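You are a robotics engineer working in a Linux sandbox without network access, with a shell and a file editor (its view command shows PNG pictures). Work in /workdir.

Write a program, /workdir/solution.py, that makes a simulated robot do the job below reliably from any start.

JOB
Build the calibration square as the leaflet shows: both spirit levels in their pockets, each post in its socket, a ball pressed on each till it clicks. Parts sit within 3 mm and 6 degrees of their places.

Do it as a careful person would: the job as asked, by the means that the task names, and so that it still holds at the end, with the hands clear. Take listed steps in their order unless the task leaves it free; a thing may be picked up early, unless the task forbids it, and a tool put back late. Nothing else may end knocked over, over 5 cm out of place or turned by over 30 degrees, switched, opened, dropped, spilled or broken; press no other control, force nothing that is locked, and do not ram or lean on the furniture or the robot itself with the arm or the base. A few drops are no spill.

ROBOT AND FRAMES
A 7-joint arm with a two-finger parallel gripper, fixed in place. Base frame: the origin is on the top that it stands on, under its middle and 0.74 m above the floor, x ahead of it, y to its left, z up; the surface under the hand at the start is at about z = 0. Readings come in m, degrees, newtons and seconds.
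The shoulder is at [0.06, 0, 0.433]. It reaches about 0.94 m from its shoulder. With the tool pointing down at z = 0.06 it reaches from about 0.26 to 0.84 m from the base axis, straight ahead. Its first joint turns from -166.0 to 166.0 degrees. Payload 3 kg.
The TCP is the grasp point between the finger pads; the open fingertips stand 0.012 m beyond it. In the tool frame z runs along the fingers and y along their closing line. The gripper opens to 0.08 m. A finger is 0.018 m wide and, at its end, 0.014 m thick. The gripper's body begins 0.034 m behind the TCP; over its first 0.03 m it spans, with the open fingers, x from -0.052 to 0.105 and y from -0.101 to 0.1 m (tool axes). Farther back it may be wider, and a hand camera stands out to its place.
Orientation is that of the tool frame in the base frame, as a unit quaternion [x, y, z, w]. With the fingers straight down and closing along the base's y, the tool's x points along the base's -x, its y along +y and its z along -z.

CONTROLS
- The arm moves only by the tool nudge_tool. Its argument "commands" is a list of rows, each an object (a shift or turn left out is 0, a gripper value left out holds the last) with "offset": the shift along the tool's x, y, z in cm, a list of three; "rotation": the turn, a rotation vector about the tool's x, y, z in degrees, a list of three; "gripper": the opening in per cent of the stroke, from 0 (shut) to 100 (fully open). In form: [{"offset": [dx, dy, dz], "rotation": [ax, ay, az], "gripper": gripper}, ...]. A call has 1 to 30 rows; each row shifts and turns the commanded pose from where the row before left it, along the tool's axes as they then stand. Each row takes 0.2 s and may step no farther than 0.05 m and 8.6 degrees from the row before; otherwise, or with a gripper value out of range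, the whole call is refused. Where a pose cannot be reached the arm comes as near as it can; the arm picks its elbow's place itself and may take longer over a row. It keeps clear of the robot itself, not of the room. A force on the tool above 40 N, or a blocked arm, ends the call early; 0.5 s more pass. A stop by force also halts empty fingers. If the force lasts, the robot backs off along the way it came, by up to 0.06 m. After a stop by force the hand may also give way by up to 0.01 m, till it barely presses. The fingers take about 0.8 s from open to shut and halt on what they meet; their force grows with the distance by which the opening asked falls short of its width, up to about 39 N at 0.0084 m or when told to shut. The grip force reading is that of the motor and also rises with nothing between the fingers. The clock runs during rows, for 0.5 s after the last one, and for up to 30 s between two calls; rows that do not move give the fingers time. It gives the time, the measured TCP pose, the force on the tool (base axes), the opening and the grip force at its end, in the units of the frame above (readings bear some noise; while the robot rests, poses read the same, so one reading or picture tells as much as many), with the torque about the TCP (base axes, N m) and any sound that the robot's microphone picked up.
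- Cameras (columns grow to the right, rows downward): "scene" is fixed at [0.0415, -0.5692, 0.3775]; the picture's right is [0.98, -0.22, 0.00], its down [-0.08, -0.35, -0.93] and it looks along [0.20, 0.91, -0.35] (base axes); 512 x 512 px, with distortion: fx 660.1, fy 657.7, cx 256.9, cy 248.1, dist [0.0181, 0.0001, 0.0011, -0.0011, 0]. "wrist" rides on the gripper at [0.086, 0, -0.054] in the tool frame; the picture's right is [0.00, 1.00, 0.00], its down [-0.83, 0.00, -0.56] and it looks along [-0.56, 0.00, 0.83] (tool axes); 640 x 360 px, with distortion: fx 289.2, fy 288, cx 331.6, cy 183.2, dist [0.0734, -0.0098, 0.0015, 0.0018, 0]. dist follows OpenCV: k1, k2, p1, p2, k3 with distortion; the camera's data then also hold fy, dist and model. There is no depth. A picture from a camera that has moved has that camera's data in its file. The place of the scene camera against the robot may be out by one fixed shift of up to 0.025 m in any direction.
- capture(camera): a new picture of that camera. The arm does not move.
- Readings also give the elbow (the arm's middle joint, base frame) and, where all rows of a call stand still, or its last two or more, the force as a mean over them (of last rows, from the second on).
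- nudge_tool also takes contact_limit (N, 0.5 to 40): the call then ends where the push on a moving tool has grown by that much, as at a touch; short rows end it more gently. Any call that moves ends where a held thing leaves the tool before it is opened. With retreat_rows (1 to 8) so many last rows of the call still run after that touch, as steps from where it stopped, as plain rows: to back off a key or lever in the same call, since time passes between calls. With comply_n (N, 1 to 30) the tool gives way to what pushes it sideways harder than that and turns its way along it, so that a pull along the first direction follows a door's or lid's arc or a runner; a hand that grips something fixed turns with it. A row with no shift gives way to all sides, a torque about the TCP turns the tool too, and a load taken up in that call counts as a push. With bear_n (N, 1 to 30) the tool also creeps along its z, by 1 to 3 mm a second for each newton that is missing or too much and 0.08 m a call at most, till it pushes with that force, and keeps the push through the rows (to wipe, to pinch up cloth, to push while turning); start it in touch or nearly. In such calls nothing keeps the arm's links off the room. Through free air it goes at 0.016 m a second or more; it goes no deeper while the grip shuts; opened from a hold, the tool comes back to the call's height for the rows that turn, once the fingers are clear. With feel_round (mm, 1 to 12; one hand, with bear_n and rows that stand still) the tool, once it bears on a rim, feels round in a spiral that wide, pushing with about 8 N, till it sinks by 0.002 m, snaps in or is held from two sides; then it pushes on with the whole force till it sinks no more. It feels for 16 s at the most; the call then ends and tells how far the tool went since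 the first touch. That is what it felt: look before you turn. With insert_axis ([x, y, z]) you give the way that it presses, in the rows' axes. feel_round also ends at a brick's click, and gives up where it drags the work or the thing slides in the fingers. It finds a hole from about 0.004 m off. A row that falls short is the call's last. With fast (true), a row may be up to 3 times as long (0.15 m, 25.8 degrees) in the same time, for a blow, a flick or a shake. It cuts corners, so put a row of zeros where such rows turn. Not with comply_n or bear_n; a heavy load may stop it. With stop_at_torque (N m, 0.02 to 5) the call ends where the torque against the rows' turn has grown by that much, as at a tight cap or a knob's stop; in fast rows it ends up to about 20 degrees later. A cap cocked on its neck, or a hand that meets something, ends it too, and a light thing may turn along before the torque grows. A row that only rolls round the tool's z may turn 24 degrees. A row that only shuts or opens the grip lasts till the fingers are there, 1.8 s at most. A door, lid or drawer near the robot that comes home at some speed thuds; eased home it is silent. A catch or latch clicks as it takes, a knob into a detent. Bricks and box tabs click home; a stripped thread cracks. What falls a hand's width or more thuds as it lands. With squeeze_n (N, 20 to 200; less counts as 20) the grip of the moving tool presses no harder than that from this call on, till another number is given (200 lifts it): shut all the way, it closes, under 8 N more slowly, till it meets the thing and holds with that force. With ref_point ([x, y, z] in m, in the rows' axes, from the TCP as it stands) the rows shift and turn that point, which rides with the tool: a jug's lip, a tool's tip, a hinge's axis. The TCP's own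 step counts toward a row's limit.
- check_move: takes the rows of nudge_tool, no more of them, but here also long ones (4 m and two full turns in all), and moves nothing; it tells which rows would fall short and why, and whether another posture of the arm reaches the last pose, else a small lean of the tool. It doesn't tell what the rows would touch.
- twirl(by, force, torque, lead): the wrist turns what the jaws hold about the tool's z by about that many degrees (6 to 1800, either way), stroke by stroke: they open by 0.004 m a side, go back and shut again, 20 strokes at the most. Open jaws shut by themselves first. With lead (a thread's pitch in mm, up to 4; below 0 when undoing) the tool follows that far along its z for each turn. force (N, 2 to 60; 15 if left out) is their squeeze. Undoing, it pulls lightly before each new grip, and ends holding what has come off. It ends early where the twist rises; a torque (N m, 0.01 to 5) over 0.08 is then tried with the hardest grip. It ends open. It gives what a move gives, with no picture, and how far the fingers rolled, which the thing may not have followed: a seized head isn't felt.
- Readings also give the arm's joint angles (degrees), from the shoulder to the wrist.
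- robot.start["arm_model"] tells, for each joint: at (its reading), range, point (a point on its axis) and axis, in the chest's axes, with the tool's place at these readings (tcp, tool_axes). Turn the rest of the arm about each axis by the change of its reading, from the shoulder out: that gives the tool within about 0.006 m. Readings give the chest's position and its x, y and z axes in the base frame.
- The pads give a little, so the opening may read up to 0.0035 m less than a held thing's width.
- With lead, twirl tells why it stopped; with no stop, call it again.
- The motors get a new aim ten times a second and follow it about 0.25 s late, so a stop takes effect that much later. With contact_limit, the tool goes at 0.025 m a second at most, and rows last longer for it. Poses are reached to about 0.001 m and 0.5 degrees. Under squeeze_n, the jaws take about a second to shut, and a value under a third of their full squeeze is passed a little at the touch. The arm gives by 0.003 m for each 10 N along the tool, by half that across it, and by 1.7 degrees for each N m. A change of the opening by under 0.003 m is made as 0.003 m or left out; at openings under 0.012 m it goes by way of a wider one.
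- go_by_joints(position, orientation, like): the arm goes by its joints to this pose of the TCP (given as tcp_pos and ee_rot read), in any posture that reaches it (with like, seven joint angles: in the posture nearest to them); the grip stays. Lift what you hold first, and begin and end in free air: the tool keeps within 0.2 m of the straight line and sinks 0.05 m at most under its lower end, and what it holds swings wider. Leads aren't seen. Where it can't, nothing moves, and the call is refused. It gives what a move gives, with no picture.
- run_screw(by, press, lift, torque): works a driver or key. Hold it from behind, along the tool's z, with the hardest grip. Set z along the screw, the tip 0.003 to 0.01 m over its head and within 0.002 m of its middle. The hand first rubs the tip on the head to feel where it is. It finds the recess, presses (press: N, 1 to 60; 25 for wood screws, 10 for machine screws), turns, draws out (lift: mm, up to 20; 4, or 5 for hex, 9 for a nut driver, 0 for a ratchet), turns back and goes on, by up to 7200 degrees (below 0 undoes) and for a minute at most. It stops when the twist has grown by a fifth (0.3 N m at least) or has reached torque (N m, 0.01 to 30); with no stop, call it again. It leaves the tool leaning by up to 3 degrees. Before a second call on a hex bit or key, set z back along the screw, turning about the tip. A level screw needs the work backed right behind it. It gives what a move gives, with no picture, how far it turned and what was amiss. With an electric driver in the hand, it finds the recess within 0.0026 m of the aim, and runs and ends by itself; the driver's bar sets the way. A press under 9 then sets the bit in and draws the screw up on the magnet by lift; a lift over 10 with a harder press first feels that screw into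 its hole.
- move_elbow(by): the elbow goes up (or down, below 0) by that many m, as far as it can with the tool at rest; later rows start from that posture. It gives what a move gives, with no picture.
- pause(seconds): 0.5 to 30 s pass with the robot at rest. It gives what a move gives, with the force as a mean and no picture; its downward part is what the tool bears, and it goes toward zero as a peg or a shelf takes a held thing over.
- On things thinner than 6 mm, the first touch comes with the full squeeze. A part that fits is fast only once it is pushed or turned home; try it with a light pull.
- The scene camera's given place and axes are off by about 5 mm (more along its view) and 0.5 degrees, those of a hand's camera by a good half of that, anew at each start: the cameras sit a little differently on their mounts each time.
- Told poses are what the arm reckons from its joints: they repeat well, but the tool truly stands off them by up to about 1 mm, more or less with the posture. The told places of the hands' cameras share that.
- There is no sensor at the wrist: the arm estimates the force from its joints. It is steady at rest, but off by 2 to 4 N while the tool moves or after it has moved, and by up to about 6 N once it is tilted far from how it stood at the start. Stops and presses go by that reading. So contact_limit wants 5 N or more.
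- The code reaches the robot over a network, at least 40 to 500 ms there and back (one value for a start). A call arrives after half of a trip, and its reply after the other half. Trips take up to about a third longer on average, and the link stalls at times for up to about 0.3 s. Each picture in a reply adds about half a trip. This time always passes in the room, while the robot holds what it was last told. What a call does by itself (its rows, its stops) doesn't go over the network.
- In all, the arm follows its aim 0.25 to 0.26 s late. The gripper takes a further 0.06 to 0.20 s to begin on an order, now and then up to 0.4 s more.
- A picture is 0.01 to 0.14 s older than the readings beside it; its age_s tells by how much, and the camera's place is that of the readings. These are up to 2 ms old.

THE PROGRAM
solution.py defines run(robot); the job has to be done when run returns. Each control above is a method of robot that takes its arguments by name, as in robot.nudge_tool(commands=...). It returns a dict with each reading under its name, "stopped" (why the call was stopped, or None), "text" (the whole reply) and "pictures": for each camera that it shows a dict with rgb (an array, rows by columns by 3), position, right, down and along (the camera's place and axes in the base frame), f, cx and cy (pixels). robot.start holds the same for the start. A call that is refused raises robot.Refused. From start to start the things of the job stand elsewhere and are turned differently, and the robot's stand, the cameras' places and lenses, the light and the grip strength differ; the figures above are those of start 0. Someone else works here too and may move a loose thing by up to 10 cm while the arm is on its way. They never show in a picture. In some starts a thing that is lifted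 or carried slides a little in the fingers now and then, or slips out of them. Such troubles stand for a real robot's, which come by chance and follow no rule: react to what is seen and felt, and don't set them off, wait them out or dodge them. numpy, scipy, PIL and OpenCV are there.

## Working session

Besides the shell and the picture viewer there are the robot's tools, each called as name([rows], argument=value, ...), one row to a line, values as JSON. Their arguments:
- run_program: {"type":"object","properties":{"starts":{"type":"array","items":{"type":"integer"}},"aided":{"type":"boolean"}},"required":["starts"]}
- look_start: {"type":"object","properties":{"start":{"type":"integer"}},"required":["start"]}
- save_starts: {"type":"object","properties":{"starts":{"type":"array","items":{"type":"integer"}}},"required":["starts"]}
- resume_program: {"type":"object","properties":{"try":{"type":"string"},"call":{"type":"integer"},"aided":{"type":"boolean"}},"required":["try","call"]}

Start 0 reads:
clock: 0.0
tcp_pos: [0.1318, 0.4334, 0.3432]
ee_rot: [-0.001, 1.0, 0.0, 0.0]
ft_force: [0.0, 0.0, 0.0]
wrist_torque: [0.0, 0.0, 0.0]
grip_width: 0.08
finger_force: 0.1
joint angles: [78.0, -11.3, 2.6, 145.6, 0.7, 45.8, 80.0]
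elbow: [0.06, 0.019, 0.7589]
chest position: [-0.0001, -0.0, 0.4329]
chest axes: [[1.0, 0.0004, 0.0], [-0.0004, 1.0, 0.0], [0.0, 0.0, 1.0]]
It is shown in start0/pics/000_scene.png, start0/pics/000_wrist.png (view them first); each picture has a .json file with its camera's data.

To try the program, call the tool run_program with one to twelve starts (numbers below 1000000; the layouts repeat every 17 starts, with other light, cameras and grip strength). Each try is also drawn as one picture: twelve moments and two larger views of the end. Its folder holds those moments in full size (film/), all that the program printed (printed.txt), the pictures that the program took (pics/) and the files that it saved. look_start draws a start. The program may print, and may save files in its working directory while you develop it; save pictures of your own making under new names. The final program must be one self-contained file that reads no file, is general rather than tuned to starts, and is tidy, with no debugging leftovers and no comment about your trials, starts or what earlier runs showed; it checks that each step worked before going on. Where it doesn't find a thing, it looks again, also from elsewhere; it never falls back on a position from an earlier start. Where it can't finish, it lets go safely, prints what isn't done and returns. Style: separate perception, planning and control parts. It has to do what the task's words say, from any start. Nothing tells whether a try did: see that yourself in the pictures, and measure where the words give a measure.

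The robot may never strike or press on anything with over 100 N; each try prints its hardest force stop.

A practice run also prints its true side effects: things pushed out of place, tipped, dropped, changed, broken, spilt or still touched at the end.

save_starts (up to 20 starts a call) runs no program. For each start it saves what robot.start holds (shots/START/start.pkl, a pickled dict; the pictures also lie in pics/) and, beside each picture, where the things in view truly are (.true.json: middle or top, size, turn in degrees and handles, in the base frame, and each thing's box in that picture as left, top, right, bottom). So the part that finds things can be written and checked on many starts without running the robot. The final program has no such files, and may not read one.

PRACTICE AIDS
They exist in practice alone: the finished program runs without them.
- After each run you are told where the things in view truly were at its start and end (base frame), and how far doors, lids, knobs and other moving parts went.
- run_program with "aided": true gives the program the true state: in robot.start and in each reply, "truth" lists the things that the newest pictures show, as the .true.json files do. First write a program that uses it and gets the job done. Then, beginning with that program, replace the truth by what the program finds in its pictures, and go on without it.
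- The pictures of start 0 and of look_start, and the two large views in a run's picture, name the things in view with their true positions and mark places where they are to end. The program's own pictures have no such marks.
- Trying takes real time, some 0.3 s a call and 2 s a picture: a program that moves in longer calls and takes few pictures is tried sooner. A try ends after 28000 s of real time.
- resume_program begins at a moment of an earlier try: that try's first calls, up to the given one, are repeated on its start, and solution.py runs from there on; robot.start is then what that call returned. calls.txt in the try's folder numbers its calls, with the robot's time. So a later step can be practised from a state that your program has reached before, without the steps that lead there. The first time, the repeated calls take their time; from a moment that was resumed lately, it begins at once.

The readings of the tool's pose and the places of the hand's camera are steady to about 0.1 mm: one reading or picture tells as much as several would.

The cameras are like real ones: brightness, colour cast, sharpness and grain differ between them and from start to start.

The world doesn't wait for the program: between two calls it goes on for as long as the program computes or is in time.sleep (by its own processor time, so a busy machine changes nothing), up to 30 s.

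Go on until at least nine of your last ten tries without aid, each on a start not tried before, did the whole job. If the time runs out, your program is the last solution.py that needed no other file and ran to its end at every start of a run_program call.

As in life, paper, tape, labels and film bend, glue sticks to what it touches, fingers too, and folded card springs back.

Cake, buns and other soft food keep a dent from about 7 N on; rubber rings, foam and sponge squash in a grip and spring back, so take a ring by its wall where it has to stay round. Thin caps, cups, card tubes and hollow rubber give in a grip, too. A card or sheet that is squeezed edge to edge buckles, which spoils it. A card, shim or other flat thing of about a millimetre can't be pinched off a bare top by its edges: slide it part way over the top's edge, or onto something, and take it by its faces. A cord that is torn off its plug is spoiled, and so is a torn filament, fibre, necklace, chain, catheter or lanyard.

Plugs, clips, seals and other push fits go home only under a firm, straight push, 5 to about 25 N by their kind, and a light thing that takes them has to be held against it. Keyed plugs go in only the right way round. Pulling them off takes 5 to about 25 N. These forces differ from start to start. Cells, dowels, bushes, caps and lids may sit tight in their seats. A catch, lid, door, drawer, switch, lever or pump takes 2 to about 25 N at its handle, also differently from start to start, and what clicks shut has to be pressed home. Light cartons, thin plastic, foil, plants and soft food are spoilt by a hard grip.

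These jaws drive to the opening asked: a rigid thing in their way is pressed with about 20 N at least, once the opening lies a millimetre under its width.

```bash
cd /workdir; ls -laR . | head -50; cat start0/pics/*.json; nproc; python3 -V; python3 -c "import cv2, scipy, numpy; print(cv2.__version__, scipy.__version__, numpy.__version__)"
```

```text
.:
total 16
drwxr-xr-x  4 agent agent 4096 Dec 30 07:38 .
drwxr-xr-x 22 root  root  4096 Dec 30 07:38 ..
drwxr-xr-x  2 agent agent 4096 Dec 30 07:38 pics
drwxr-xr-x  3 agent agent 4096 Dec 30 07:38 start0

./pics:
total 8
drwxr-xr-x 2 agent agent 4096 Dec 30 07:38 .
drwxr-xr-x 4 agent agent 4096 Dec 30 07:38 ..

./start0:
total 12
drwxr-xr-x 3 agent agent 4096 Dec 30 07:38 .
drwxr-xr-x 4 agent agent 4096 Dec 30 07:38 ..
drwxr-xr-x 2 agent agent 4096 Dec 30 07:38 pics

./start0/pics:
total 648
drwxr-xr-x 2 agent agent   4096 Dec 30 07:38 .
drwxr-xr-x 3 agent agent   4096 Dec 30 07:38 ..
-rw-r--r-- 1 agent agent    276 Jan  1  1970 000_scene.json
-rw-r--r-- 1 agent agent 391405 Jan  1  1970 000_scene.png
-rw-r--r-- 1 agent agent    272 Jan  1  1970 000_wrist.json
-rw-r--r-- 1 agent agent 250953 Jan  1  1970 000_wrist.png
{"position": [0.0415, -0.5692, 0.3775], "right": [0.9763, -0.2163, 0.0], "down": [-0.0768, -0.3466, -0.9349], "along": [0.2022, 0.9127, -0.355], "f": 660.1, "cx": 256.9, "cy": 248.1, "fy": 657.7, "dist": [0.0181, 0.0001, 0.0011, -0.0011, 0], "model": "radial", "age_s": 0.082}{"position": [0.0461, 0.4339, 0.3971], "right": [-0.0013, 1.0, 0.0003], "down": [0.8269, 0.001, 0.5623], "along": [0.5623, 0.0009, -0.8269], "f": 289.2, "cx": 331.6, "cy": 183.2, "fy": 288.0, "dist": [0.0734, -0.0098, 0.0015, 0.0018, 0], "model": "radial", "age_s": 0.016}2
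Python 3.13.15
4.12.0 1.16.1 2.3.5
```

View /workdir/start0/pics/000_scene.png

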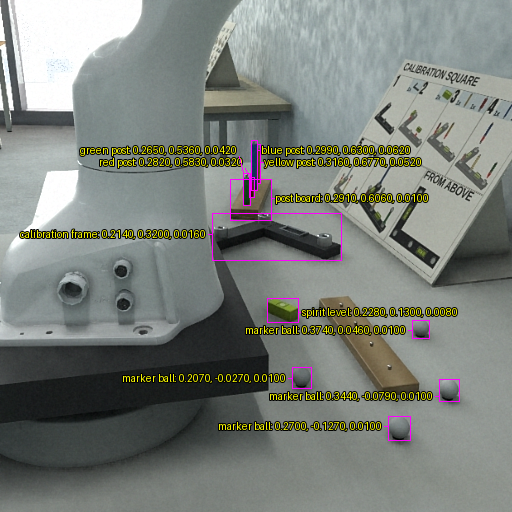

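View /workdir/start0/pics/000_wrist.png

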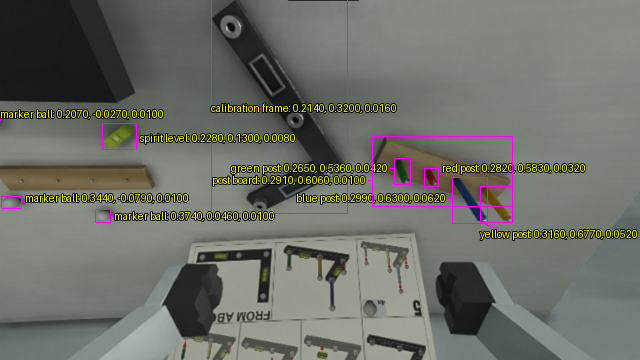

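save_starts(starts=[0,1,2,3,4,5,6,7,8,9,10,11,12,13,14,15,16])

```text
shots/0: start.pkl, pics/000_scene.true.json, pics/000_wrist.true.json
shots/1: start.pkl, pics/000_scene.true.json, pics/000_wrist.true.json
shots/2: start.pkl, pics/000_scene.true.json, pics/000_wrist.true.json
shots/3: start.pkl, pics/000_scene.true.json, pics/000_wrist.true.json
shots/4: start.pkl, pics/000_scene.true.json, pics/000_wrist.true.json
shots/5: start.pkl, pics/000_scene.true.json, pics/000_wrist.true.json
shots/6: start.pkl, pics/000_scene.true.json, pics/000_wrist.true.json
shots/7: start.pkl, pics/000_scene.true.json, pics/000_wrist.true.json
shots/8: start.pkl, pics/000_scene.true.json, pics/000_wrist.true.json
shots/9: start.pkl, pics/000_scene.true.json, pics/000_wrist.true.json
shots/10: start.pkl, pics/000_scene.true.json, pics/000_wrist.true.json
shots/11: start.pkl, pics/000_scene.true.json, pics/000_wrist.true.json
shots/12: start.pkl, pics/000_scene.true.json, pics/000_wrist.true.json
shots/13: start.pkl, pics/000_scene.true.json, pics/000_wrist.true.json
shots/14: start.pkl, pics/000_scene.true.json, pics/000_wrist.true.json
shots/15: start.pkl, pics/000_scene.true.json, pics/000_wrist.true.json
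shots/16: start.pkl, pics/000_scene.true.json, pics/000_wrist.true.json
```

look_start(start=1)

```text
clock: 0.0
tcp_pos: [0.294, 0.4699, 0.3304]
ee_rot: [0.0, 1.0, 0.0, 0.0]
ft_force: [0.0, 0.0, 0.0]
wrist_torque: [0.0, 0.0, 0.0]
grip_width: 0.08
finger_force: 0.1
joint angles: [63.1, 3.6, 0.5, 130.1, -0.1, 46.3, 63.6]
elbow: [0.1059, 0.0919, 0.743]
chest position: [-0.0001, 0.0, 0.433]
chest axes: [[1.0, -0.0004, 0.0], [0.0004, 1.0, 0.0], [0.0, 0.0, 1.0]]
pictures: runs/002_start1/pics/000_scene.png, runs/002_start1/pics/000_wrist.png
```

```bash
cd /workdir; ls -R shots/0; cat shots/0/pics/000_scene.true.json; echo; cat shots/0/pics/000_wrist.true.json; echo; python3 -c "
import pickle
d=pickle.load(open('shots/0/start.pkl','rb'))
for k,v in d.items():
    if k=='pictures':
        for c,p in v.items(): print(c,{a:(b if a!='rgb' else b.shape) for a,b in p.items()})
    else: print(k,v)
"
```

```text
shots/0:
pics
start.pkl

shots/0/pics:
000_scene.json
000_scene.png
000_scene.true.json
000_wrist.json
000_wrist.png
000_wrist.true.json
{"time_s": 0.0, "things": [{"name": "calibration frame", "centre": [0.214, 0.32, 0.016], "size": [0.256, 0.171, 0.032], "yaw": -150.0, "tilt": 0, "foot_top_z": [0.0, 0.032], "box": [212, 213, 341, 260]}, {"name": "spirit level", "centre": [0.228, 0.13, 0.008], "size": [0.04, 0.015, 0.015], "yaw": 123.0, "tilt": 0, "foot_top_z": [0.0, 0.015], "box": [267, 298, 298, 322]}, {"name": "red post", "centre": [0.282, 0.583, 0.032], "size": [0.012, 0.012, 0.05], "yaw": -110.0, "tilt": 0, "foot_top_z": [0.007, 0.057], "box": [249, 177, 254, 197]}, {"name": "yellow post", "centre": [0.316, 0.677, 0.052], "size": [0.012, 0.012, 0.09], "yaw": -110.0, "tilt": 0, "foot_top_z": [0.007, 0.097], "box": [257, 144, 260, 183]}, {"name": "green post", "centre":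 [0.265, 0.536, 0.042], "size": [0.012, 0.012, 0.07], "yaw": -110.0, "tilt": 0, "foot_top_z": [0.007, 0.077], "box": [243, 173, 250, 205]}, {"name": "blue post", "centre": [0.299, 0.63, 0.062], "size": [0.012, 0.012, 0.11], "yaw": -110.0, "tilt": 0, "foot_top_z": [0.007, 0.117], "box": [251, 140, 257, 190]}, {"name": "marker ball", "centre": [0.344, -0.079, 0.01], "size": [0.019, 0.019, 0.02], "yaw": 83.0, "tilt": 0, "foot_top_z": [0.0, 0.02], "box": [439, 379, 459, 401]}, {"name": "marker ball", "centre": [0.27, -0.127, 0.01], "size": [0.019, 0.019, 0.02], "yaw": -97.0, "tilt": 0, "foot_top_z": [0.0, 0.02], "box": [388, 416, 410, 440]}, {"name": "marker ball", "centre": [0.207, -0.027, 0.01], "size": [0.019, 0.019, 0.02], "yaw": -175.0, "tilt": 0, "foot_top_z": [0.0, 0.02], "box": [292, 367, 311, 388]}, {"name": "marker ball", "centre": [0.374, 0.046, 0.01], "size": [0.019, 0.019, 0.02], "yaw": 158.0, "tilt": 0, "foot_top_z": [0.0, 0.02], "box": [412, 320, 429, 338]}, {"name": "post board", "centre": [0.291, 0.606, 0.01], "size": [0.21, 0.05, 0.02], "yaw": -110.0, "tilt": 0, "foot_top_z": [0.0, 0.02], "box": [230, 179, 271, 220]}]}
{"time_s": 0.0, "things": [{"name": "calibration frame", "centre": [0.214, 0.32, 0.016], "size": [0.256, 0.171, 0.032], "yaw": -150.0, "tilt": 0, "foot_top_z": [0.0, 0.032], "box": [211, -1, 347, 213]}, {"name": "spirit level", "centre": [0.228, 0.13, 0.008], "size": [0.04, 0.015, 0.015], "yaw": 123.0, "tilt": 0, "foot_top_z": [0.0, 0.015], "box": [102, 123, 136, 149]}, {"name": "red post", "centre": [0.282, 0.583, 0.032], "size": [0.012, 0.012, 0.05], "yaw": -110.0, "tilt": 0, "foot_top_z": [0.007, 0.057], "box": [424, 168, 438, 186]}, {"name": "yellow post", "centre": [0.316, 0.677, 0.052], "size": [0.012, 0.012, 0.09], "yaw": -110.0, "tilt":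 0, "foot_top_z": [0.007, 0.097], "box": [480, 186, 512, 222]}, {"name": "green post", "centre": [0.265, 0.536, 0.042], "size": [0.012, 0.012, 0.07], "yaw": -110.0, "tilt": 0, "foot_top_z": [0.007, 0.077], "box": [394, 158, 410, 184]}, {"name": "blue post", "centre": [0.299, 0.63, 0.062], "size": [0.012, 0.012, 0.11], "yaw": -110.0, "tilt": 0, "foot_top_z": [0.007, 0.117], "box": [452, 177, 487, 223]}, {"name": "marker ball", "centre": [0.344, -0.079, 0.01], "size": [0.019, 0.019, 0.02], "yaw": 83.0, "tilt": 0, "foot_top_z": [0.0, 0.02], "box": [1, 196, 21, 208]}, {"name": "marker ball", "centre": [0.27, -0.127, 0.01], "size": [0.019, 0.019, 0.02], "yaw": -97.0, "tilt": 0, "foot_top_z": [0.0, 0.02]}, {"name": "marker ball", "centre": [0.207, -0.027, 0.01], "size": [0.019, 0.019, 0.02], "yaw": -175.0, "tilt": 0, "foot_top_z": [0.0, 0.02], "box": [-12, 115, -1, 129]}, {"name": "marker ball", "centre": [0.374, 0.046, 0.01], "size": [0.019, 0.019, 0.02], "yaw": 158.0, "tilt": 0, "foot_top_z": [0.0, 0.02], "box": [95, 209, 110, 222]}, {"name": "post board", "centre": [0.291, 0.606, 0.01], "size": [0.21, 0.05, 0.02], "yaw": -110.0, "tilt": 0, "foot_top_z": [0.0, 0.02], "box": [372, 136, 512, 206]}]}
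stopped None
text clock: 0.0
tcp_pos: [0.1318, 0.4334, 0.3432]
ee_rot: [-0.001, 1.0, 0.0, 0.0]
ft_force: [0.0, 0.0, 0.0]
wrist_torque: [0.0, 0.0, 0.0]
grip_width: 0.08
finger_force: 0.1
joint angles: [78.0, -11.3, 2.6, 145.6, 0.7, 45.8, 80.0]
elbow: [0.06, 0.019, 0.7589]
chest position: [-0.0001, -0.0, 0.4329]
chest axes: [[1.0, 0.0004, 0.0], [-0.0004, 1.0, 0.0], [0.0, 0.0, 1.0]]
clock 0.0
tcp_pos [0.1318, 0.4334, 0.3432]
ee_rot [-0.001, 1.0, 0.0, 0.0]
ft_force [0.0, 0.0, 0.0]
wrist_torque [0.0, 0.0, 0.0]
grip_width 0.08
finger_force 0.1
joint angles [78.0, -11.3, 2.6, 145.6, 0.7, 45.8, 80.0]
elbow [0.06, 0.019, 0.7589]
chest position [-0.0001, -0.0, 0.4329]
chest axes [[1.0, 0.0004, 0.0], [-0.0004, 1.0, 0.0], [0.0, 0.0, 1.0]]
scene {'position': array([ 0.0415, -0.5692,  0.3775]), 'right': array([ 0.9763, -0.2163,  0.    ]), 'down': array([-0.0768, -0.3466, -0.9349]), 'along': array([ 0.2022,  0.9127, -0.355 ]), 'f': 660.1, 'cx': 256.9, 'cy': 248.1, 'fy': 657.7, 'dist': array([ 0.0181,  0.0001,  0.0011, -0.0011,  0.    ]), 'model': 'radial', 'age_s': 0.082, 'rgb': (512, 512, 3)}
wrist {'position': array([0.0461, 0.4339, 0.3971]), 'right': array([-1.3e-03,  1.0e+00,  3.0e-04]), 'down': array([0.8269, 0.001 , 0.5623]), 'along': array([ 0.5623,  0.0009, -0.8269]), 'f': 289.2, 'cx': 331.6, 'cy': 183.2, 'fy': 288.0, 'dist': array([ 0.0734, -0.0098,  0.0015,  0.0018,  0.    ]), 'model': 'radial', 'age_s': 0.016, 'rgb': (360, 640, 3)}
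arm_model {'at': [78.01, -11.34, 2.57, 145.58, 0.7, 45.78, 79.98], 'range': [[-164.0, 164.0], [-99.0, 99.0], [-164.0, 164.0], [6.0, 174.0], [-164.0, 164.0], [-33.0, 179.0], [-209.0, 119.0]], 'point': [[0.06, 0.0, 0.0], [0.06, 0.0, 0.0], [0.0471, -0.0608, 0.3099], [0.0603, 0.019, 0.3261], [0.1168, 0.3468, 0.1172], [0.1168, 0.3468, 0.1172], [0.132, 0.4334, 0.0101]], 'axis': [[0.0, 0.0, 1.0], [-0.9782, 0.2077, 0.0], [-0.0408, -0.1923, 0.9805], [-0.9863, 0.1645, -0.0088], [0.1239, 0.7054, -0.6979], [-0.9849, 0.1729, 0.0], [-0.0001, -0.0006, -1.0]], 'slides': [False, False, False, False, False, False, False], 'tcp': [0.132, 0.4334, -0.0899], 'tool_axes': [[-1.0, -0.0011, 0.0001], [-0.0011, 1.0, -0.0006], [-0.0001, -0.0006, -1.0]]}
```

View /workdir/runs/002_start1/pics/000_scene.png

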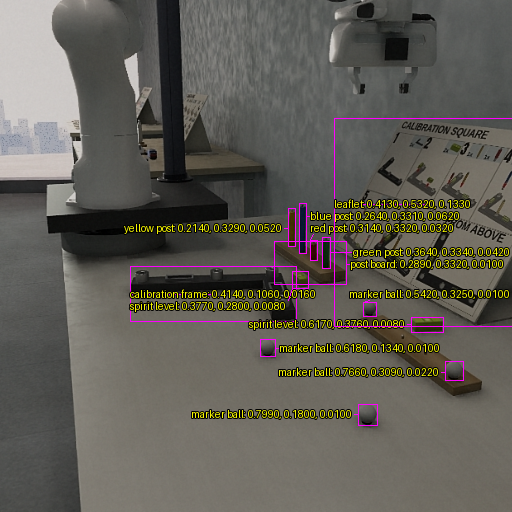

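View /workdir/runs/002_start1/pics/000_wrist.png

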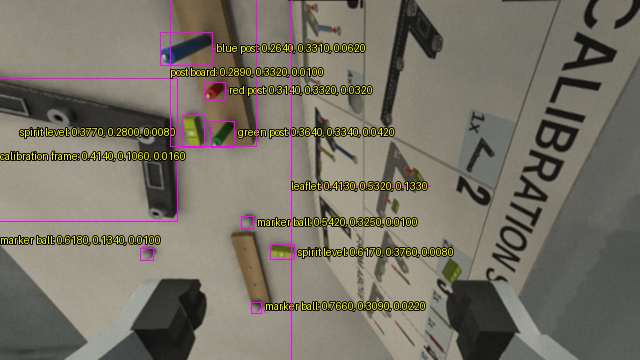

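```bash
cd /workdir; mkdir -p dev; cat > dev/mont.py <<'E'
import pickle, numpy as np, cv2, json
S=[];W=[]
for i in range(17):
    d=pickle.load(open(f'shots/{i}/start.pkl','rb'))
    s=d['pictures']['scene']['rgb'].copy(); w=d['pictures']['wrist']['rgb'].copy()
    cv2.putText(s,str(i),(5,25),0,1,(255,0,0),2);cv2.putText(w,str(i),(5,25),0,1,(255,0,0),2)
    S.append(s);W.append(w)
    print(i,d['tcp_pos'],d['ee_rot'],d['joint angles'],'cam',d['pictures']['scene']['position'],d['pictures']['scene']['along'],d['pictures']['scene']['f'],d['pictures']['wrist']['f'], s.shape,w.shape)
    T={}
    for c in ('scene','wrist'):
        for t in json.load(open(f'shots/{i}/pics/000_{c}.true.json'))['things']:
            T[(t['name'],tuple(t['centre']))]=t
    for k in sorted(T):
        t=T[k];print('    ',t['name'],t['centre'],t['size'],t['yaw'],t['tilt'],t['foot_top_z'], 'r=%.2f'%np.hypot(*t['centre'][:2]))
S.append(S[0]*0);W.append(W[0]*0)
for k in range(3):
    cv2.imwrite(f'dev/ms{k}.png',np.vstack([np.hstack(S[k*6:k*6+3]),np.hstack(S[k*6+3:k*6+6])])[...,::-1])
    cv2.imwrite(f'dev/mw{k}.png',np.vstack([np.hstack(W[k*6+2*j:k*6+2*j+2]) for j in range(3)])[...,::-1])
E
python3 dev/mont.py
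```

```text
0 [0.1318, 0.4334, 0.3432] [-0.001, 1.0, 0.0, 0.0] [78.0, -11.3, 2.6, 145.6, 0.7, 45.8, 80.0] cam [ 0.0415 -0.5692  0.3775] [ 0.2022  0.9127 -0.355 ] 660.1 289.2 (512, 512, 3) (360, 640, 3)
     blue post [0.299, 0.63, 0.062] [0.012, 0.012, 0.11] -110.0 0 [0.007, 0.117] r=0.70
     calibration frame [0.214, 0.32, 0.016] [0.256, 0.171, 0.032] -150.0 0 [0.0, 0.032] r=0.38
     green post [0.265, 0.536, 0.042] [0.012, 0.012, 0.07] -110.0 0 [0.007, 0.077] r=0.60
     marker ball [0.207, -0.027, 0.01] [0.019, 0.019, 0.02] -175.0 0 [0.0, 0.02] r=0.21
     marker ball [0.27, -0.127, 0.01] [0.019, 0.019, 0.02] -97.0 0 [0.0, 0.02] r=0.30
     marker ball [0.344, -0.079, 0.01] [0.019, 0.019, 0.02] 83.0 0 [0.0, 0.02] r=0.35
     marker ball [0.374, 0.046, 0.01] [0.019, 0.019, 0.02] 158.0 0 [0.0, 0.02] r=0.38
     post board [0.291, 0.606, 0.01] [0.21, 0.05, 0.02] -110.0 0 [0.0, 0.02] r=0.67
     red post [0.282, 0.583, 0.032] [0.012, 0.012, 0.05] -110.0 0 [0.007, 0.057] r=0.65
     spirit level [0.228, 0.13, 0.008] [0.04, 0.015, 0.015] 123.0 0 [0.0, 0.015] r=0.26
     yellow post [0.316, 0.677, 0.052] [0.012, 0.012, 0.09] -110.0 0 [0.007, 0.097] r=0.75
1 [0.294, 0.4699, 0.3304] [0.0, 1.0, 0.0, 0.0] [63.1, 3.6, 0.5, 130.1, -0.1, 46.3, 63.6] cam [ 1.2658 -0.0932  0.3566] [-0.9078  0.3086 -0.2839] 591.6 289.2 (512, 512, 3) (360, 640, 3)
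     blue post [0.264, 0.331, 0.062] [0.012, 0.012, 0.11] 2.0 0 [0.007, 0.117] r=0.42
     calibration frame [0.414, 0.106, 0.016] [0.256, 0.171, 0.032] -104.0 0 [0.0, 0.032] r=0.43
     green post [0.364, 0.334, 0.042] [0.012, 0.012, 0.07] 2.0 0 [0.007, 0.077] r=0.49
     leaflet [0.413, 0.532, 0.133] [0.42, 0.193, 0.265] 3.0 0 [0.0, 0.265] r=0.67
     marker ball [0.542, 0.325, 0.01] [0.019, 0.019, 0.02] 81.0 0 [0.0, 0.02] r=0.63
     marker ball [0.618, 0.134, 0.01] [0.019, 0.019, 0.02] -172.0 0 [0.0, 0.02] r=0.63
     marker ball [0.766, 0.309, 0.022] [0.019, 0.019, 0.02] -54.0 0 [0.012, 0.032] r=0.83
     marker ball [0.799, 0.18, 0.01] [0.019, 0.019, 0.02] 27.0 0 [0.0, 0.02] r=0.82
     post board [0.289, 0.332, 0.01] [0.21, 0.05, 0.02] 2.0 0 [0.0, 0.02] r=0.44
     red post [0.314, 0.332, 0.032] [0.012, 0.012, 0.05] 2.0 0 [0.007, 0.057] r=0.46
     spirit level [0.377, 0.28, 0.008] [0.04, 0.015, 0.015] -3.0 0 [0.0, 0.015] r=0.47
     spirit level [0.617, 0.376, 0.008] [0.04, 0.015, 0.015] -102.0 0 [0.0, 0.015] r=0.72
     yellow post [0.214, 0.329, 0.052] [0.012, 0.012, 0.09] 2.0 0 [0.007, 0.097] r=0.39
2 [0.0979, 0.4608, 0.3309] [0.001, 1.0, 0.0, 0.0] [72.1, -6.3, 13.2, 142.0, 2.1, 44.2, 83.8] cam [ 1.1893 -0.0927  0.5279] [-0.8346  0.3024 -0.4604] 544.3 289.2 (512, 512, 3) (360, 640, 3)
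     blue post [0.095, 0.444, 0.062] [0.012, 0.012, 0.11] -35.0 0 [0.007, 0.117] r=0.45
     calibration frame [0.357, 0.214, 0.016] [0.256, 0.171, 0.032] -83.0 0 [0.0, 0.032] r=0.42
     green post [0.177, 0.387, 0.042] [0.012, 0.012, 0.07] -35.0 0 [0.007, 0.077] r=0.43
     marker ball [0.54, 0.117, 0.01] [0.019, 0.019, 0.02] -43.0 0 [0.0, 0.02] r=0.55
     marker ball [0.553, 0.379, 0.01] [0.019, 0.019, 0.02] 141.0 0 [0.0, 0.02] r=0.67
     marker ball [0.628, 0.118, 0.01] [0.019, 0.019, 0.02] 165.0 0 [0.0, 0.02] r=0.64
     marker ball [0.756, 0.175, 0.01] [0.019, 0.019, 0.02] -37.0 0 [0.0, 0.02] r=0.78
     post board [0.115, 0.43, 0.01] [0.21, 0.05, 0.02] -35.0 0 [0.0, 0.02] r=0.45
     red post [0.136, 0.415, 0.032] [0.012, 0.012, 0.05] -35.0 0 [0.007, 0.057] r=0.44
     spirit level [0.519, 0.185, 0.008] [0.04, 0.015, 0.015] 40.0 0 [0.0, 0.015] r=0.55
     spirit level [0.672, 0.163, 0.008] [0.04, 0.015, 0.015] 91.0 0 [0.0, 0.015] r=0.69
     yellow post [0.054, 0.472, 0.052] [0.012, 0.012, 0.09] -35.0 0 [0.007, 0.097] r=0.48
3 [0.258, -0.4837, 0.3359] [0.001, 1.0, 0.0, 0.0] [-67.8, 2.8, 0.1, 130.2, -0.1, 46.9, -67.5] cam [-0.3723 -1.3238  0.649 ] [ 0.4266  0.7896 -0.4411] 704.9 289.2 (512, 512, 3) (360, 640, 3)
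     ball board [0.3, -0.61, 0.009] [0.21, 0.04, 0.017] -90.0 0 [0.0, 0.017] r=0.68
     blue post [0.314, 0.015, 0.062] [0.012, 0.012, 0.11] -122.0 0 [0.007, 0.117] r=0.31
     calibration frame [0.102, -0.267, 0.016] [0.256, 0.171, 0.032] -163.0 0 [0.0, 0.032] r=0.29
     green post [0.261, -0.07, 0.042] [0.012, 0.012, 0.07] -122.0 0 [0.007, 0.077] r=0.27
     leaflet [0.53, -0.289, 0.133] [0.42, 0.193, 0.265] -88.0 0 [0.0, 0.265] r=0.60
     marker ball [0.245, -0.645, 0.01] [0.019, 0.019, 0.02] -118.0 0 [0.0, 0.02] r=0.69
     marker ball [0.251, -0.719, 0.01] [0.019, 0.019, 0.02] -177.0 0 [0.0, 0.02] r=0.76
     marker ball [0.322, -0.268, 0.01] [0.019, 0.019, 0.02] 86.0 0 [0.0, 0.02] r=0.42
     marker ball [0.375, -0.359, 0.01] [0.019, 0.019, 0.02] -33.0 0 [0.0, 0.02] r=0.52
     red post [0.287, -0.028, 0.032] [0.012, 0.012, 0.05] -122.0 0 [0.007, 0.057] r=0.29
     spirit level [0.062, -0.704, 0.008] [0.04, 0.015, 0.015] -143.0 0 [0.0, 0.015] r=0.71
     spirit level [0.159, -0.63, 0.008] [0.04, 0.015, 0.015] -110.0 0 [0.0, 0.015] r=0.65
     yellow post [0.34, 0.057, 0.052] [0.012, 0.012, 0.09] -122.0 0 [0.007, 0.097] r=0.34
4 [0.2122, 0.479, 0.2748] [0.0, 1.0, 0.0, 0.0] [72.0, 6.3, 0.4, 136.5, 0.0, 37.1, 72.3] cam [1.625  0.6506 0.4436] [-0.9117 -0.3283 -0.2469] 704.9 289.2 (512, 512, 3) (360, 640, 3)
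     ball board [0.19, 0.15, 0.009] [0.21, 0.04, 0.017] 180.0 0 [0.0, 0.017] r=0.24
     blue post [0.827, 0.247, 0.062] [0.012, 0.012, 0.11] 148.0 0 [0.007, 0.117] r=0.86
     calibration frame [0.49, 0.286, 0.016] [0.256, 0.171, 0.032] -105.0 0 [0.0, 0.032] r=0.57
     green post [0.742, 0.299, 0.042] [0.012, 0.012, 0.07] 148.0 0 [0.007, 0.077] r=0.80
     marker ball [0.117, 0.267, 0.01] [0.019, 0.019, 0.02] 34.0 0 [0.0, 0.02] r=0.29
     marker ball [0.271, 0.209, 0.01] [0.019, 0.019, 0.02] -23.0 0 [0.0, 0.02] r=0.34
     marker ball [0.283, 0.28, 0.01] [0.019, 0.019, 0.02] 74.0 0 [0.0, 0.02] r=0.40
     marker ball [0.297, 0.331, 0.01] [0.019, 0.019, 0.02] 164.0 0 [0.0, 0.02] r=0.44
     red post [0.784, 0.273, 0.032] [0.012, 0.012, 0.05] 148.0 0 [0.007, 0.057] r=0.83
     spirit level [0.04, 0.327, 0.008] [0.04, 0.015, 0.015] -44.0 0 [0.0, 0.015] r=0.33
     spirit level [0.148, 0.306, 0.008] [0.04, 0.015, 0.015] -172.0 0 [0.0, 0.015] r=0.34
     yellow post [0.869, 0.22, 0.052] [0.012, 0.012, 0.09] 148.0 0 [0.007, 0.097] r=0.90
5 [0.4505, -0.2106, 0.3379] [0.0, 1.0, 0.0, 0.0] [27.8, -17.6, -56.4, 144.4, -20.1, 47.4, -13.4] cam [1.2825 0.1817 0.4212] [-0.8674 -0.3598 -0.3438] 578.4 289.2 (512, 512, 3) (360, 640, 3)
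     ball board [0.283, -0.324, 0.009] [0.21, 0.04, 0.017] -175.0 0 [0.0, 0.017] r=0.43
     blue post [0.82, -0.166, 0.062] [0.012, 0.012, 0.11] -155.0 0 [0.007, 0.117] r=0.84
     calibration frame [0.532, -0.18, 0.016] [0.256, 0.171, 0.032] 98.0 0 [0.0, 0.032] r=0.56
     green post [0.729, -0.208, 0.042] [0.012, 0.012, 0.07] -155.0 0 [0.007, 0.077] r=0.76
     leaflet [0.52, -0.486, 0.133] [0.42, 0.193, 0.265] 179.0 0 [0.0, 0.265] r=0.71
     marker ball [0.103, -0.27, 0.01] [0.019, 0.019, 0.02] 119.0 0 [0.0, 0.02] r=0.29
     marker ball [0.133, -0.371, 0.01] [0.019, 0.019, 0.02] -12.0 0 [0.0, 0.02] r=0.39
     marker ball [0.183, -0.237, 0.01] [0.019, 0.019, 0.02] -121.0 0 [0.0, 0.02] r=0.30
     marker ball [0.363, -0.375, 0.009] [0.019, 0.019, 0.02] -140.0 117 [-0.005, 0.024] r=0.52
     red post [0.774, -0.187, 0.032] [0.012, 0.012, 0.05] -155.0 0 [0.007, 0.057] r=0.80
     spirit level [0.233, -0.23, 0.008] [0.04, 0.015, 0.015] 38.0 0 [0.0, 0.015] r=0.33
     spirit level [0.242, -0.117, 0.008] [0.04, 0.015, 0.015] -135.0 0 [0.0, 0.015] r=0.27
     yellow post [0.865, -0.145, 0.052] [0.012, 0.012, 0.09] -155.0 0 [0.007, 0.097] r=0.88
6 [0.3979, 0.3327, 0.2926] [0.003, 1.0, 0.001, 0.001] [43.7, 0.0, 0.9, 141.6, 0.1, 38.3, 44.8] cam [0.8278 0.8847 0.3474] [-0.4361 -0.8639 -0.2521] 616.0 289.2 (512, 512, 3) (360, 640, 3)
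     blue post [0.722, 0.326, 0.062] [0.012, 0.012, 0.11] -159.0 0 [0.007, 0.117] r=0.79
     calibration frame [0.501, 0.084, 0.016] [0.256, 0.171, 0.032] -133.0 0 [0.0, 0.032] r=0.51
     green post [0.628, 0.29, 0.042] [0.012, 0.012, 0.07] -159.0 0 [0.007, 0.077] r=0.69
     marker ball [0.201, -0.149, 0.01] [0.019, 0.019, 0.02] 49.0 0 [0.0, 0.02] r=0.25
     marker ball [0.242, -0.231, 0.01] [0.019, 0.019, 0.02] 24.0 0 [0.0, 0.02] r=0.33
     marker ball [0.29, 0.05, 0.01] [0.019, 0.019, 0.02] -61.0 0 [0.0, 0.02] r=0.29
     marker ball [0.388, -0.098, 0.022] [0.019, 0.019, 0.02] -158.0 0 [0.012, 0.032] r=0.40
     post board [0.698, 0.317, 0.01] [0.21, 0.05, 0.02] -159.0 0 [0.0, 0.02] r=0.77
     red post [0.675, 0.308, 0.032] [0.012, 0.012, 0.05] -159.0 0 [0.007, 0.057] r=0.74
     spirit level [0.163, -0.189, 0.008] [0.04, 0.015, 0.015] 147.0 0 [0.0, 0.015] r=0.25
     spirit level [0.291, 0.004, 0.008] [0.04, 0.015, 0.015] -91.0 0 [0.0, 0.015] r=0.29
     yellow post [0.768, 0.344, 0.052] [0.012, 0.012, 0.09] -159.0 0 [0.007, 0.097] r=0.84
7 [0.5097, 0.1539, 0.3113] [-0.001, 1.0, 0.0, 0.0] [17.4, -2.0, 1.5, 140.6, 0.1, 41.4, 18.8] cam [0.6822 1.0335 0.4076] [-0.2198 -0.9212 -0.3211] 610.8 289.2 (512, 512, 3) (360, 640, 3)
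     ball board [0.382, -0.043, 0.009] [0.21, 0.04, 0.017] -135.0 0 [0.0, 0.017] r=0.38
     blue post [0.738, 0.428, 0.062] [0.012, 0.012, 0.11] -119.0 0 [0.007, 0.117] r=0.85
     calibration frame [0.533, 0.269, 0.016] [0.256, 0.171, 0.032] -38.0 0 [0.0, 0.032] r=0.60
     green post [0.689, 0.341, 0.042] [0.012, 0.012, 0.07] -119.0 0 [0.007, 0.077] r=0.77
     leaflet [0.72, -0.054, 0.133] [0.42, 0.193, 0.265] -136.0 0 [0.0, 0.265] r=0.72
     marker ball [0.342, 0.16, 0.01] [0.019, 0.019, 0.02] 38.0 0 [0.0, 0.02] r=0.38
     marker ball [0.429, -0.056, 0.01] [0.019, 0.019, 0.02] 114.0 0 [0.0, 0.02] r=0.43
     marker ball [0.429, 0.082, 0.01] [0.019, 0.019, 0.02] -102.0 0 [0.0, 0.02] r=0.44
     marker ball [0.534, -0.015, 0.01] [0.019, 0.019, 0.02] -132.0 0 [0.0, 0.02] r=0.53
     post board [0.725, 0.406, 0.01] [0.21, 0.05, 0.02] -119.0 0 [0.0, 0.02] r=0.83
     red post [0.713, 0.384, 0.032] [0.012, 0.012, 0.05] -119.0 0 [0.007, 0.057] r=0.81
     spirit level [0.257, -0.151, 0.008] [0.04, 0.015, 0.015] 114.0 0 [0.0, 0.015] r=0.30
     spirit level [0.441, 0.141, 0.008] [0.04, 0.015, 0.015] 65.0 0 [0.0, 0.015] r=0.46
     yellow post [0.762, 0.472, 0.052] [0.012, 0.012, 0.09] -119.0 0 [0.007, 0.097] r=0.90
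8 [0.4811, -0.0586, 0.3108] [0.001, 1.0, 0.001, 0.0] [8.6, -10.4, -17.0, 149.8, -4.6, 40.2, -4.5] cam [ 0.6552 -0.6806  1.3335] [-0.1202  0.3024 -0.9456] 657.2 289.2 (512, 512, 3) (360, 640, 3)
     ball board [0.76, -0.1, 0.009] [0.21, 0.04, 0.017] 0.0 0 [0.0, 0.017] r=0.77
     blue post [0.199, -0.191, 0.062] [0.012, 0.012, 0.11] -22.0 0 [0.007, 0.117] r=0.28
     calibration frame [0.473, -0.202, 0.016] [0.256, 0.171, 0.032] 101.0 0 [0.0, 0.032] r=0.51
     green post [0.292, -0.228, 0.042] [0.012, 0.012, 0.07] -22.0 0 [0.007, 0.077] r=0.37
     leaflet [0.453, 0.154, 0.133] [0.42, 0.193, 0.265] -3.0 0 [0.0, 0.265] r=0.48
     marker ball [0.702, -0.051, 0.01] [0.019, 0.019, 0.02] 124.0 0 [0.0, 0.02] r=0.70
     marker ball [0.707, -0.094, 0.022] [0.019, 0.019, 0.02] -121.0 0 [0.012, 0.032] r=0.71
     marker ball [0.822, -0.162, 0.01] [0.019, 0.019, 0.02] -101.0 0 [0.0, 0.02] r=0.84
     marker ball [0.827, -0.275, 0.01] [0.019, 0.019, 0.02] -106.0 0 [0.0, 0.02] r=0.87
     post board [0.223, -0.2, 0.01] [0.21, 0.05, 0.02] -22.0 0 [0.0, 0.02] r=0.30
     red post [0.246, -0.21, 0.032] [0.012, 0.012, 0.05] -22.0 0 [0.007, 0.057] r=0.32
     spirit level [0.774, -0.258, 0.008] [0.04, 0.015, 0.015] -10.0 0 [0.0, 0.015] r=0.82
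     spirit level [0.825, -0.341, 0.008] [0.04, 0.015, 0.015] 156.0 0 [0.0, 0.015] r=0.89
     yellow post [0.153, -0.173, 0.052] [0.012, 0.012, 0.09] -22.0 0 [0.007, 0.097] r=0.23
9 [0.1832, 0.4158, 0.2841] [-0.001, 1.0, 0.0, 0.0] [70.8, -5.0, 2.8, 149.4, 0.4, 35.6, 73.1] cam [0.5296 1.4484 0.3587] [-0.0611 -0.9857 -0.1571] 704.9 289.2 (512, 512, 3) (360, 640, 3)
     blue post [0.691, 0.428, 0.062] [0.012, 0.012, 0.11] -167.0 0 [0.007, 0.117] r=0.81
     calibration frame [0.479, 0.268, 0.016] [0.256, 0.171, 0.032] 115.0 0 [0.0, 0.032] r=0.55
     green post [0.593, 0.405, 0.042] [0.012, 0.012, 0.07] -167.0 0 [0.007, 0.077] r=0.72
     marker ball [0.255, -0.084, 0.01] [0.019, 0.019, 0.02] 5.0 0 [0.0, 0.02] r=0.27
     marker ball [0.276, -0.035, 0.01] [0.019, 0.019, 0.02] -66.0 0 [0.0, 0.02] r=0.28
     marker ball [0.395, 0.025, 0.01] [0.019, 0.019, 0.02] 147.0 0 [0.0, 0.02] r=0.40
     marker ball [0.582, 0.063, 0.01] [0.019, 0.019, 0.02] 117.0 0 [0.0, 0.02] r=0.59
     red post [0.642, 0.417, 0.032] [0.012, 0.012, 0.05] -167.0 0 [0.007, 0.057] r=0.77
     spirit level [0.371, 0.112, 0.008] [0.04, 0.015, 0.015] 48.0 0 [0.0, 0.015] r=0.39
     spirit level [0.432, -0.149, 0.008] [0.04, 0.015, 0.015] 67.0 0 [0.0, 0.015] r=0.46
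     yellow post [0.739, 0.439, 0.052] [0.012, 0.012, 0.09] -167.0 0 [0.007, 0.097] r=0.86
10 [0.3725, 0.3109, 0.2542] [0.0, 1.0, 0.0, 0.0] [44.9, 0.4, 0.0, 148.7, 0.0, 30.9, 44.9] cam [1.5885 0.7734 0.379 ] [-0.8532 -0.4908 -0.1768] 704.9 289.2 (512, 512, 3) (360, 640, 3)
     ball board [0.24, 0.0, 0.009] [0.21, 0.04, 0.017] 180.0 0 [0.0, 0.017] r=0.24
     blue post [0.85, 0.124, 0.062] [0.012, 0.012, 0.11] 175.0 0 [0.007, 0.117] r=0.86
     calibration frame [0.588, 0.111, 0.016] [0.256, 0.171, 0.032] -92.0 0 [0.0, 0.032] r=0.60
     green post [0.75, 0.132, 0.042] [0.012, 0.012, 0.07] 175.0 0 [0.007, 0.077] r=0.76
     marker ball [0.214, 0.067, 0.01] [0.019, 0.019, 0.02] 126.0 0 [0.0, 0.02] r=0.22
     marker ball [0.349, 0.092, 0.01] [0.019, 0.019, 0.02] 58.0 0 [0.0, 0.02] r=0.36
     marker ball [0.372, 0.008, 0.01] [0.019, 0.019, 0.02] 151.0 0 [0.0, 0.02] r=0.37
     marker ball [0.41, -0.047, 0.01] [0.019, 0.019, 0.02] -23.0 0 [0.0, 0.02] r=0.41
     red post [0.8, 0.128, 0.032] [0.012, 0.012, 0.05] 175.0 0 [0.007, 0.057] r=0.81
     spirit level [0.233, 0.196, 0.008] [0.04, 0.015, 0.015] 19.0 0 [0.0, 0.015] r=0.30
     spirit level [0.289, -0.074, 0.008] [0.04, 0.015, 0.015] -76.0 0 [0.0, 0.015] r=0.30
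     yellow post [0.899, 0.12, 0.052] [0.012, 0.012, 0.09] 175.0 0 [0.007, 0.097] r=0.91
11 [0.4633, 0.052, 0.3084] [0.0, 1.0, 0.0, 0.0] [5.0, -12.8, 2.5, 153.3, 0.8, 39.5, 6.8] cam [ 1.1194 -0.2652  0.4231] [-0.7621  0.4956 -0.4167] 524.3 289.2 (512, 512, 3) (360, 640, 3)
     blue post [0.119, 0.273, 0.062] [0.012, 0.012, 0.11] -14.0 0 [0.007, 0.117] r=0.30
     calibration frame [0.394, 0.061, 0.016] [0.256, 0.171, 0.032] -165.0 0 [0.0, 0.032] r=0.40
     green post [0.216, 0.25, 0.042] [0.012, 0.012, 0.07] -14.0 0 [0.007, 0.077] r=0.33
     marker ball [0.627, 0.421, 0.022] [0.019, 0.019, 0.02] 63.0 0 [0.012, 0.032] r=0.76
     marker ball [0.639, 0.166, 0.01] [0.019, 0.019, 0.02] 75.0 0 [0.0, 0.02] r=0.66
     marker ball [0.688, 0.352, 0.01] [0.019, 0.019, 0.02] 172.0 0 [0.0, 0.02] r=0.77
     marker ball [0.798, 0.12, 0.01] [0.019, 0.019, 0.02] 48.0 0 [0.0, 0.02] r=0.81
     red post [0.167, 0.262, 0.032] [0.012, 0.012, 0.05] -14.0 0 [0.007, 0.057] r=0.31
     spirit level [0.605, 0.083, 0.008] [0.04, 0.015, 0.015] 90.0 0 [0.0, 0.015] r=0.61
     spirit level [0.709, 0.282, 0.008] [0.04, 0.015, 0.015] -115.0 0 [0.0, 0.015] r=0.76
     yellow post [0.07, 0.285, 0.052] [0.012, 0.012, 0.09] -14.0 0 [0.007, 0.097] r=0.29
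12 [0.1523, 0.3743, 0.242] [0.0, 1.0, -0.001, 0.0] [74.3, -5.4, 2.0, 158.8, 0.4, 26.7, 75.9] cam [ 1.1761 -0.1262  0.4129] [-0.8676  0.3793 -0.3215] 483.3 289.2 (512, 512, 3) (360, 640, 3)
     blue post [0.146, 0.379, 0.062] [0.012, 0.012, 0.11] 3.0 0 [0.007, 0.117] r=0.41
     calibration frame [0.388, 0.15, 0.016] [0.256, 0.171, 0.032] -20.0 0 [0.0, 0.032] r=0.42
     green post [0.246, 0.385, 0.042] [0.012, 0.012, 0.07] 3.0 0 [0.007, 0.077] r=0.46
     leaflet [0.339, 0.556, 0.133] [0.42, 0.193, 0.265] -6.0 0 [0.0, 0.265] r=0.65
     marker ball [0.519, 0.335, 0.01] [0.019, 0.019, 0.02] 94.0 0 [0.0, 0.02] r=0.62
     marker ball [0.635, 0.128, 0.01] [0.019, 0.019, 0.02] 148.0 0 [0.0, 0.02] r=0.65
     marker ball [0.661, 0.362, 0.01] [0.019, 0.019, 0.02] 77.0 0 [0.0, 0.02] r=0.75
     marker ball [0.728, 0.39, 0.01] [0.019, 0.019, 0.02] -168.0 0 [0.0, 0.02] r=0.83
     post board [0.171, 0.381, 0.01] [0.21, 0.05, 0.02] 3.0 0 [0.0, 0.02] r=0.42
     red post [0.196, 0.382, 0.032] [0.012, 0.012, 0.05] 3.0 0 [0.007, 0.057] r=0.43
     spirit level [0.391, 0.354, 0.008] [0.04, 0.015, 0.015] 22.0 0 [0.0, 0.015] r=0.53
     spirit level [0.452, 0.309, 0.008] [0.04, 0.015, 0.015] -11.0 0 [0.0, 0.015] r=0.55
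     yellow post [0.096, 0.376, 0.052] [0.012, 0.012, 0.09] 3.0 0 [0.007, 0.097] r=0.39
13 [-0.0126, 0.5091, 0.3215] [0.0, 1.0, 0.0, 0.0] [99.5, 2.8, -1.4, 132.7, 0.1, 44.5, 98.0] cam [-0.2664  1.1715  0.3982] [ 0.4938 -0.8119 -0.3113] 494.9 289.2 (512, 512, 3) (360, 640, 3)
     blue post [0.192, 0.778, 0.062] [0.012, 0.012, 0.11] -51.0 0 [0.007, 0.117] r=0.80
     calibration frame [0.104, 0.514, 0.016] [0.256, 0.171, 0.032] 25.0 0 [0.0, 0.032] r=0.52
     green post [0.255, 0.701, 0.042] [0.012, 0.012, 0.07] -51.0 0 [0.007, 0.077] r=0.75
     marker ball [0.203, 0.244, 0.01] [0.019, 0.019, 0.02] -40.0 0 [0.0, 0.02] r=0.32
     marker ball [0.211, 0.102, 0.01] [0.019, 0.019, 0.02] -180.0 0 [0.0, 0.02] r=0.23
     marker ball [0.346, 0.195, 0.01] [0.019, 0.019, 0.02] 114.0 0 [0.0, 0.02] r=0.40
     marker ball [0.398, 0.173, 0.01] [0.019, 0.019, 0.02] 152.0 0 [0.0, 0.02] r=0.43
     red post [0.224, 0.739, 0.032] [0.012, 0.012, 0.05] -51.0 0 [0.007, 0.057] r=0.77
     spirit level [0.352, 0.163, 0.008] [0.04, 0.015, 0.015] -52.0 0 [0.0, 0.015] r=0.39
     spirit level [0.375, 0.501, 0.008] [0.04, 0.015, 0.015] 127.0 0 [0.0, 0.015] r=0.63
     yellow post [0.16, 0.816, 0.052] [0.012, 0.012, 0.09] -51.0 0 [0.007, 0.097] r=0.83
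14 [0.1038, 0.488, 0.3485] [0.001, 1.0, 0.0, 0.0] [78.2, -3.6, 6.7, 136.0, 0.6, 47.6, 84.5] cam [ 1.1109 -0.1852  0.4855] [-0.7426  0.5306 -0.4086] 511.9 289.2 (512, 512, 3) (360, 640, 3)
     blue post [0.087, 0.337, 0.062] [0.012, 0.012, 0.11] -11.0 0 [0.007, 0.117] r=0.35
     calibration frame [0.396, 0.281, 0.016] [0.256, 0.171, 0.032] 8.0 0 [0.0, 0.032] r=0.49
     green post [0.186, 0.318, 0.042] [0.012, 0.012, 0.07] -11.0 0 [0.007, 0.077] r=0.37
     leaflet [0.305, 0.525, 0.133] [0.42, 0.193, 0.265] -3.0 0 [0.0, 0.265] r=0.61
     marker ball [0.617, 0.443, 0.01] [0.019, 0.019, 0.02] 159.0 0 [0.0, 0.02] r=0.76
     marker ball [0.679, 0.134, 0.01] [0.019, 0.019, 0.02] -115.0 0 [0.0, 0.02] r=0.69
     marker ball [0.683, 0.345, 0.01] [0.019, 0.019, 0.02] 74.0 0 [0.0, 0.02] r=0.77
     marker ball [0.738, 0.224, 0.01] [0.019, 0.019, 0.02] 117.0 0 [0.0, 0.02] r=0.77
     post board [0.112, 0.332, 0.01] [0.21, 0.05, 0.02] -11.0 0 [0.0, 0.02] r=0.35
     red post [0.136, 0.327, 0.032] [0.012, 0.012, 0.05] -11.0 0 [0.007, 0.057] r=0.35
     spirit level [0.588, 0.452, 0.008] [0.04, 0.015, 0.015] -136.0 0 [0.0, 0.015] r=0.74
     spirit level [0.737, 0.454, 0.008] [0.04, 0.015, 0.015] 139.0 0 [0.0, 0.015] r=0.87
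     yellow post [0.038, 0.346, 0.052] [0.012, 0.012, 0.09] -11.0 0 [0.007, 0.097] r=0.35
15 [0.2301, -0.4641, 0.3055] [-0.002, 1.0, -0.001, 0.0] [-69.7, 1.5, -0.1, 137.3, -0.1, 41.2, -70.0] cam [-0.4072 -1.0549  0.4062] [ 0.6618  0.6735 -0.3293] 482.0 289.2 (512, 512, 3) (360, 640, 3)
     ball board [0.3, -0.61, 0.009] [0.21, 0.04, 0.017] -90.0 0 [0.0, 0.017] r=0.68
     blue post [0.276, -0.029, 0.062] [0.012, 0.012, 0.11] -59.0 0 [0.007, 0.117] r=0.28
     calibration frame [0.199, -0.317, 0.016] [0.256, 0.171, 0.032] -74.0 0 [0.0, 0.032] r=0.37
     green post [0.328, -0.114, 0.042] [0.012, 0.012, 0.07] -59.0 0 [0.007, 0.077] r=0.35
     leaflet [0.52, -0.285, 0.133] [0.42, 0.193, 0.265] -100.0 0 [0.0, 0.265] r=0.59
     marker ball [0.216, -0.647, 0.01] [0.019, 0.019, 0.02] 83.0 0 [0.0, 0.02] r=0.68
     marker ball [0.227, -0.521, 0.01] [0.019, 0.019, 0.02] -130.0 0 [0.0, 0.02] r=0.57
     marker ball [0.276, -0.778, 0.01] [0.019, 0.019, 0.02] 34.0 0 [0.0, 0.02] r=0.83
     marker ball [0.36, -0.484, 0.01] [0.019, 0.019, 0.02] -83.0 0 [0.0, 0.02] r=0.60
     red post [0.302, -0.072, 0.032] [0.012, 0.012, 0.05] -59.0 0 [0.007, 0.057] r=0.31
     spirit level [0.063, -0.583, 0.008] [0.04, 0.015, 0.015] 38.0 0 [0.0, 0.015] r=0.59
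     spirit level [0.105, -0.763, 0.008] [0.04, 0.015, 0.015] -136.0 0 [0.0, 0.015] r=0.77
     yellow post [0.251, 0.014, 0.052] [0.012, 0.012, 0.09] -59.0 0 [0.007, 0.097] r=0.25
16 [0.4495, 0.3286, 0.3368] [0.001, 1.0, 0.0, 0.0] [39.5, 0.6, 0.7, 132.8, 0.0, 46.5, 40.2] cam [ 1.7161 -0.0453  0.5013] [-0.9497  0.0824 -0.302 ] 691.4 289.2 (512, 512, 3) (360, 640, 3)
     ball board [0.705, 0.209, 0.009] [0.21, 0.04, 0.017] -7.0 0 [0.0, 0.017] r=0.74
     blue post [0.219, 0.317, 0.062] [0.012, 0.012, 0.11] -2.0 0 [0.007, 0.117] r=0.39
     calibration frame [0.439, 0.048, 0.016] [0.256, 0.171, 0.032] -111.0 0 [0.0, 0.032] r=0.44
     green post [0.319, 0.313, 0.042] [0.012, 0.012, 0.07] -2.0 0 [0.007, 0.077] r=0.45
     leaflet [0.445, 0.492, 0.133] [0.42, 0.193, 0.265] 7.0 0 [0.0, 0.265] r=0.66
     marker ball [0.427, 0.327, 0.01] [0.019, 0.019, 0.02] -177.0 0 [0.0, 0.02] r=0.54
     marker ball [0.651, 0.333, 0.01] [0.019, 0.019, 0.02] 67.0 0 [0.0, 0.02] r=0.73
     marker ball [0.749, 0.213, 0.022] [0.019, 0.019, 0.02] -14.0 0 [0.012, 0.032] r=0.78
     marker ball [0.835, 0.316, 0.01] [0.019, 0.019, 0.02] 72.0 0 [0.0, 0.02] r=0.89
     post board [0.244, 0.316, 0.01] [0.21, 0.05, 0.02] -2.0 0 [0.0, 0.02] r=0.40
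     red post [0.269, 0.315, 0.032] [0.012, 0.012, 0.05] -2.0 0 [0.007, 0.057] r=0.41
     spirit level [0.638, -0.003, 0.008] [0.04, 0.015, 0.015] 26.0 0 [0.0, 0.015] r=0.64
     spirit level [0.826, 0.009, 0.008] [0.04, 0.015, 0.015] -49.0 0 [0.0, 0.015] r=0.83
     yellow post [0.169, 0.318, 0.052] [0.012, 0.012, 0.09] -2.0 0 [0.007, 0.097] r=0.36
```

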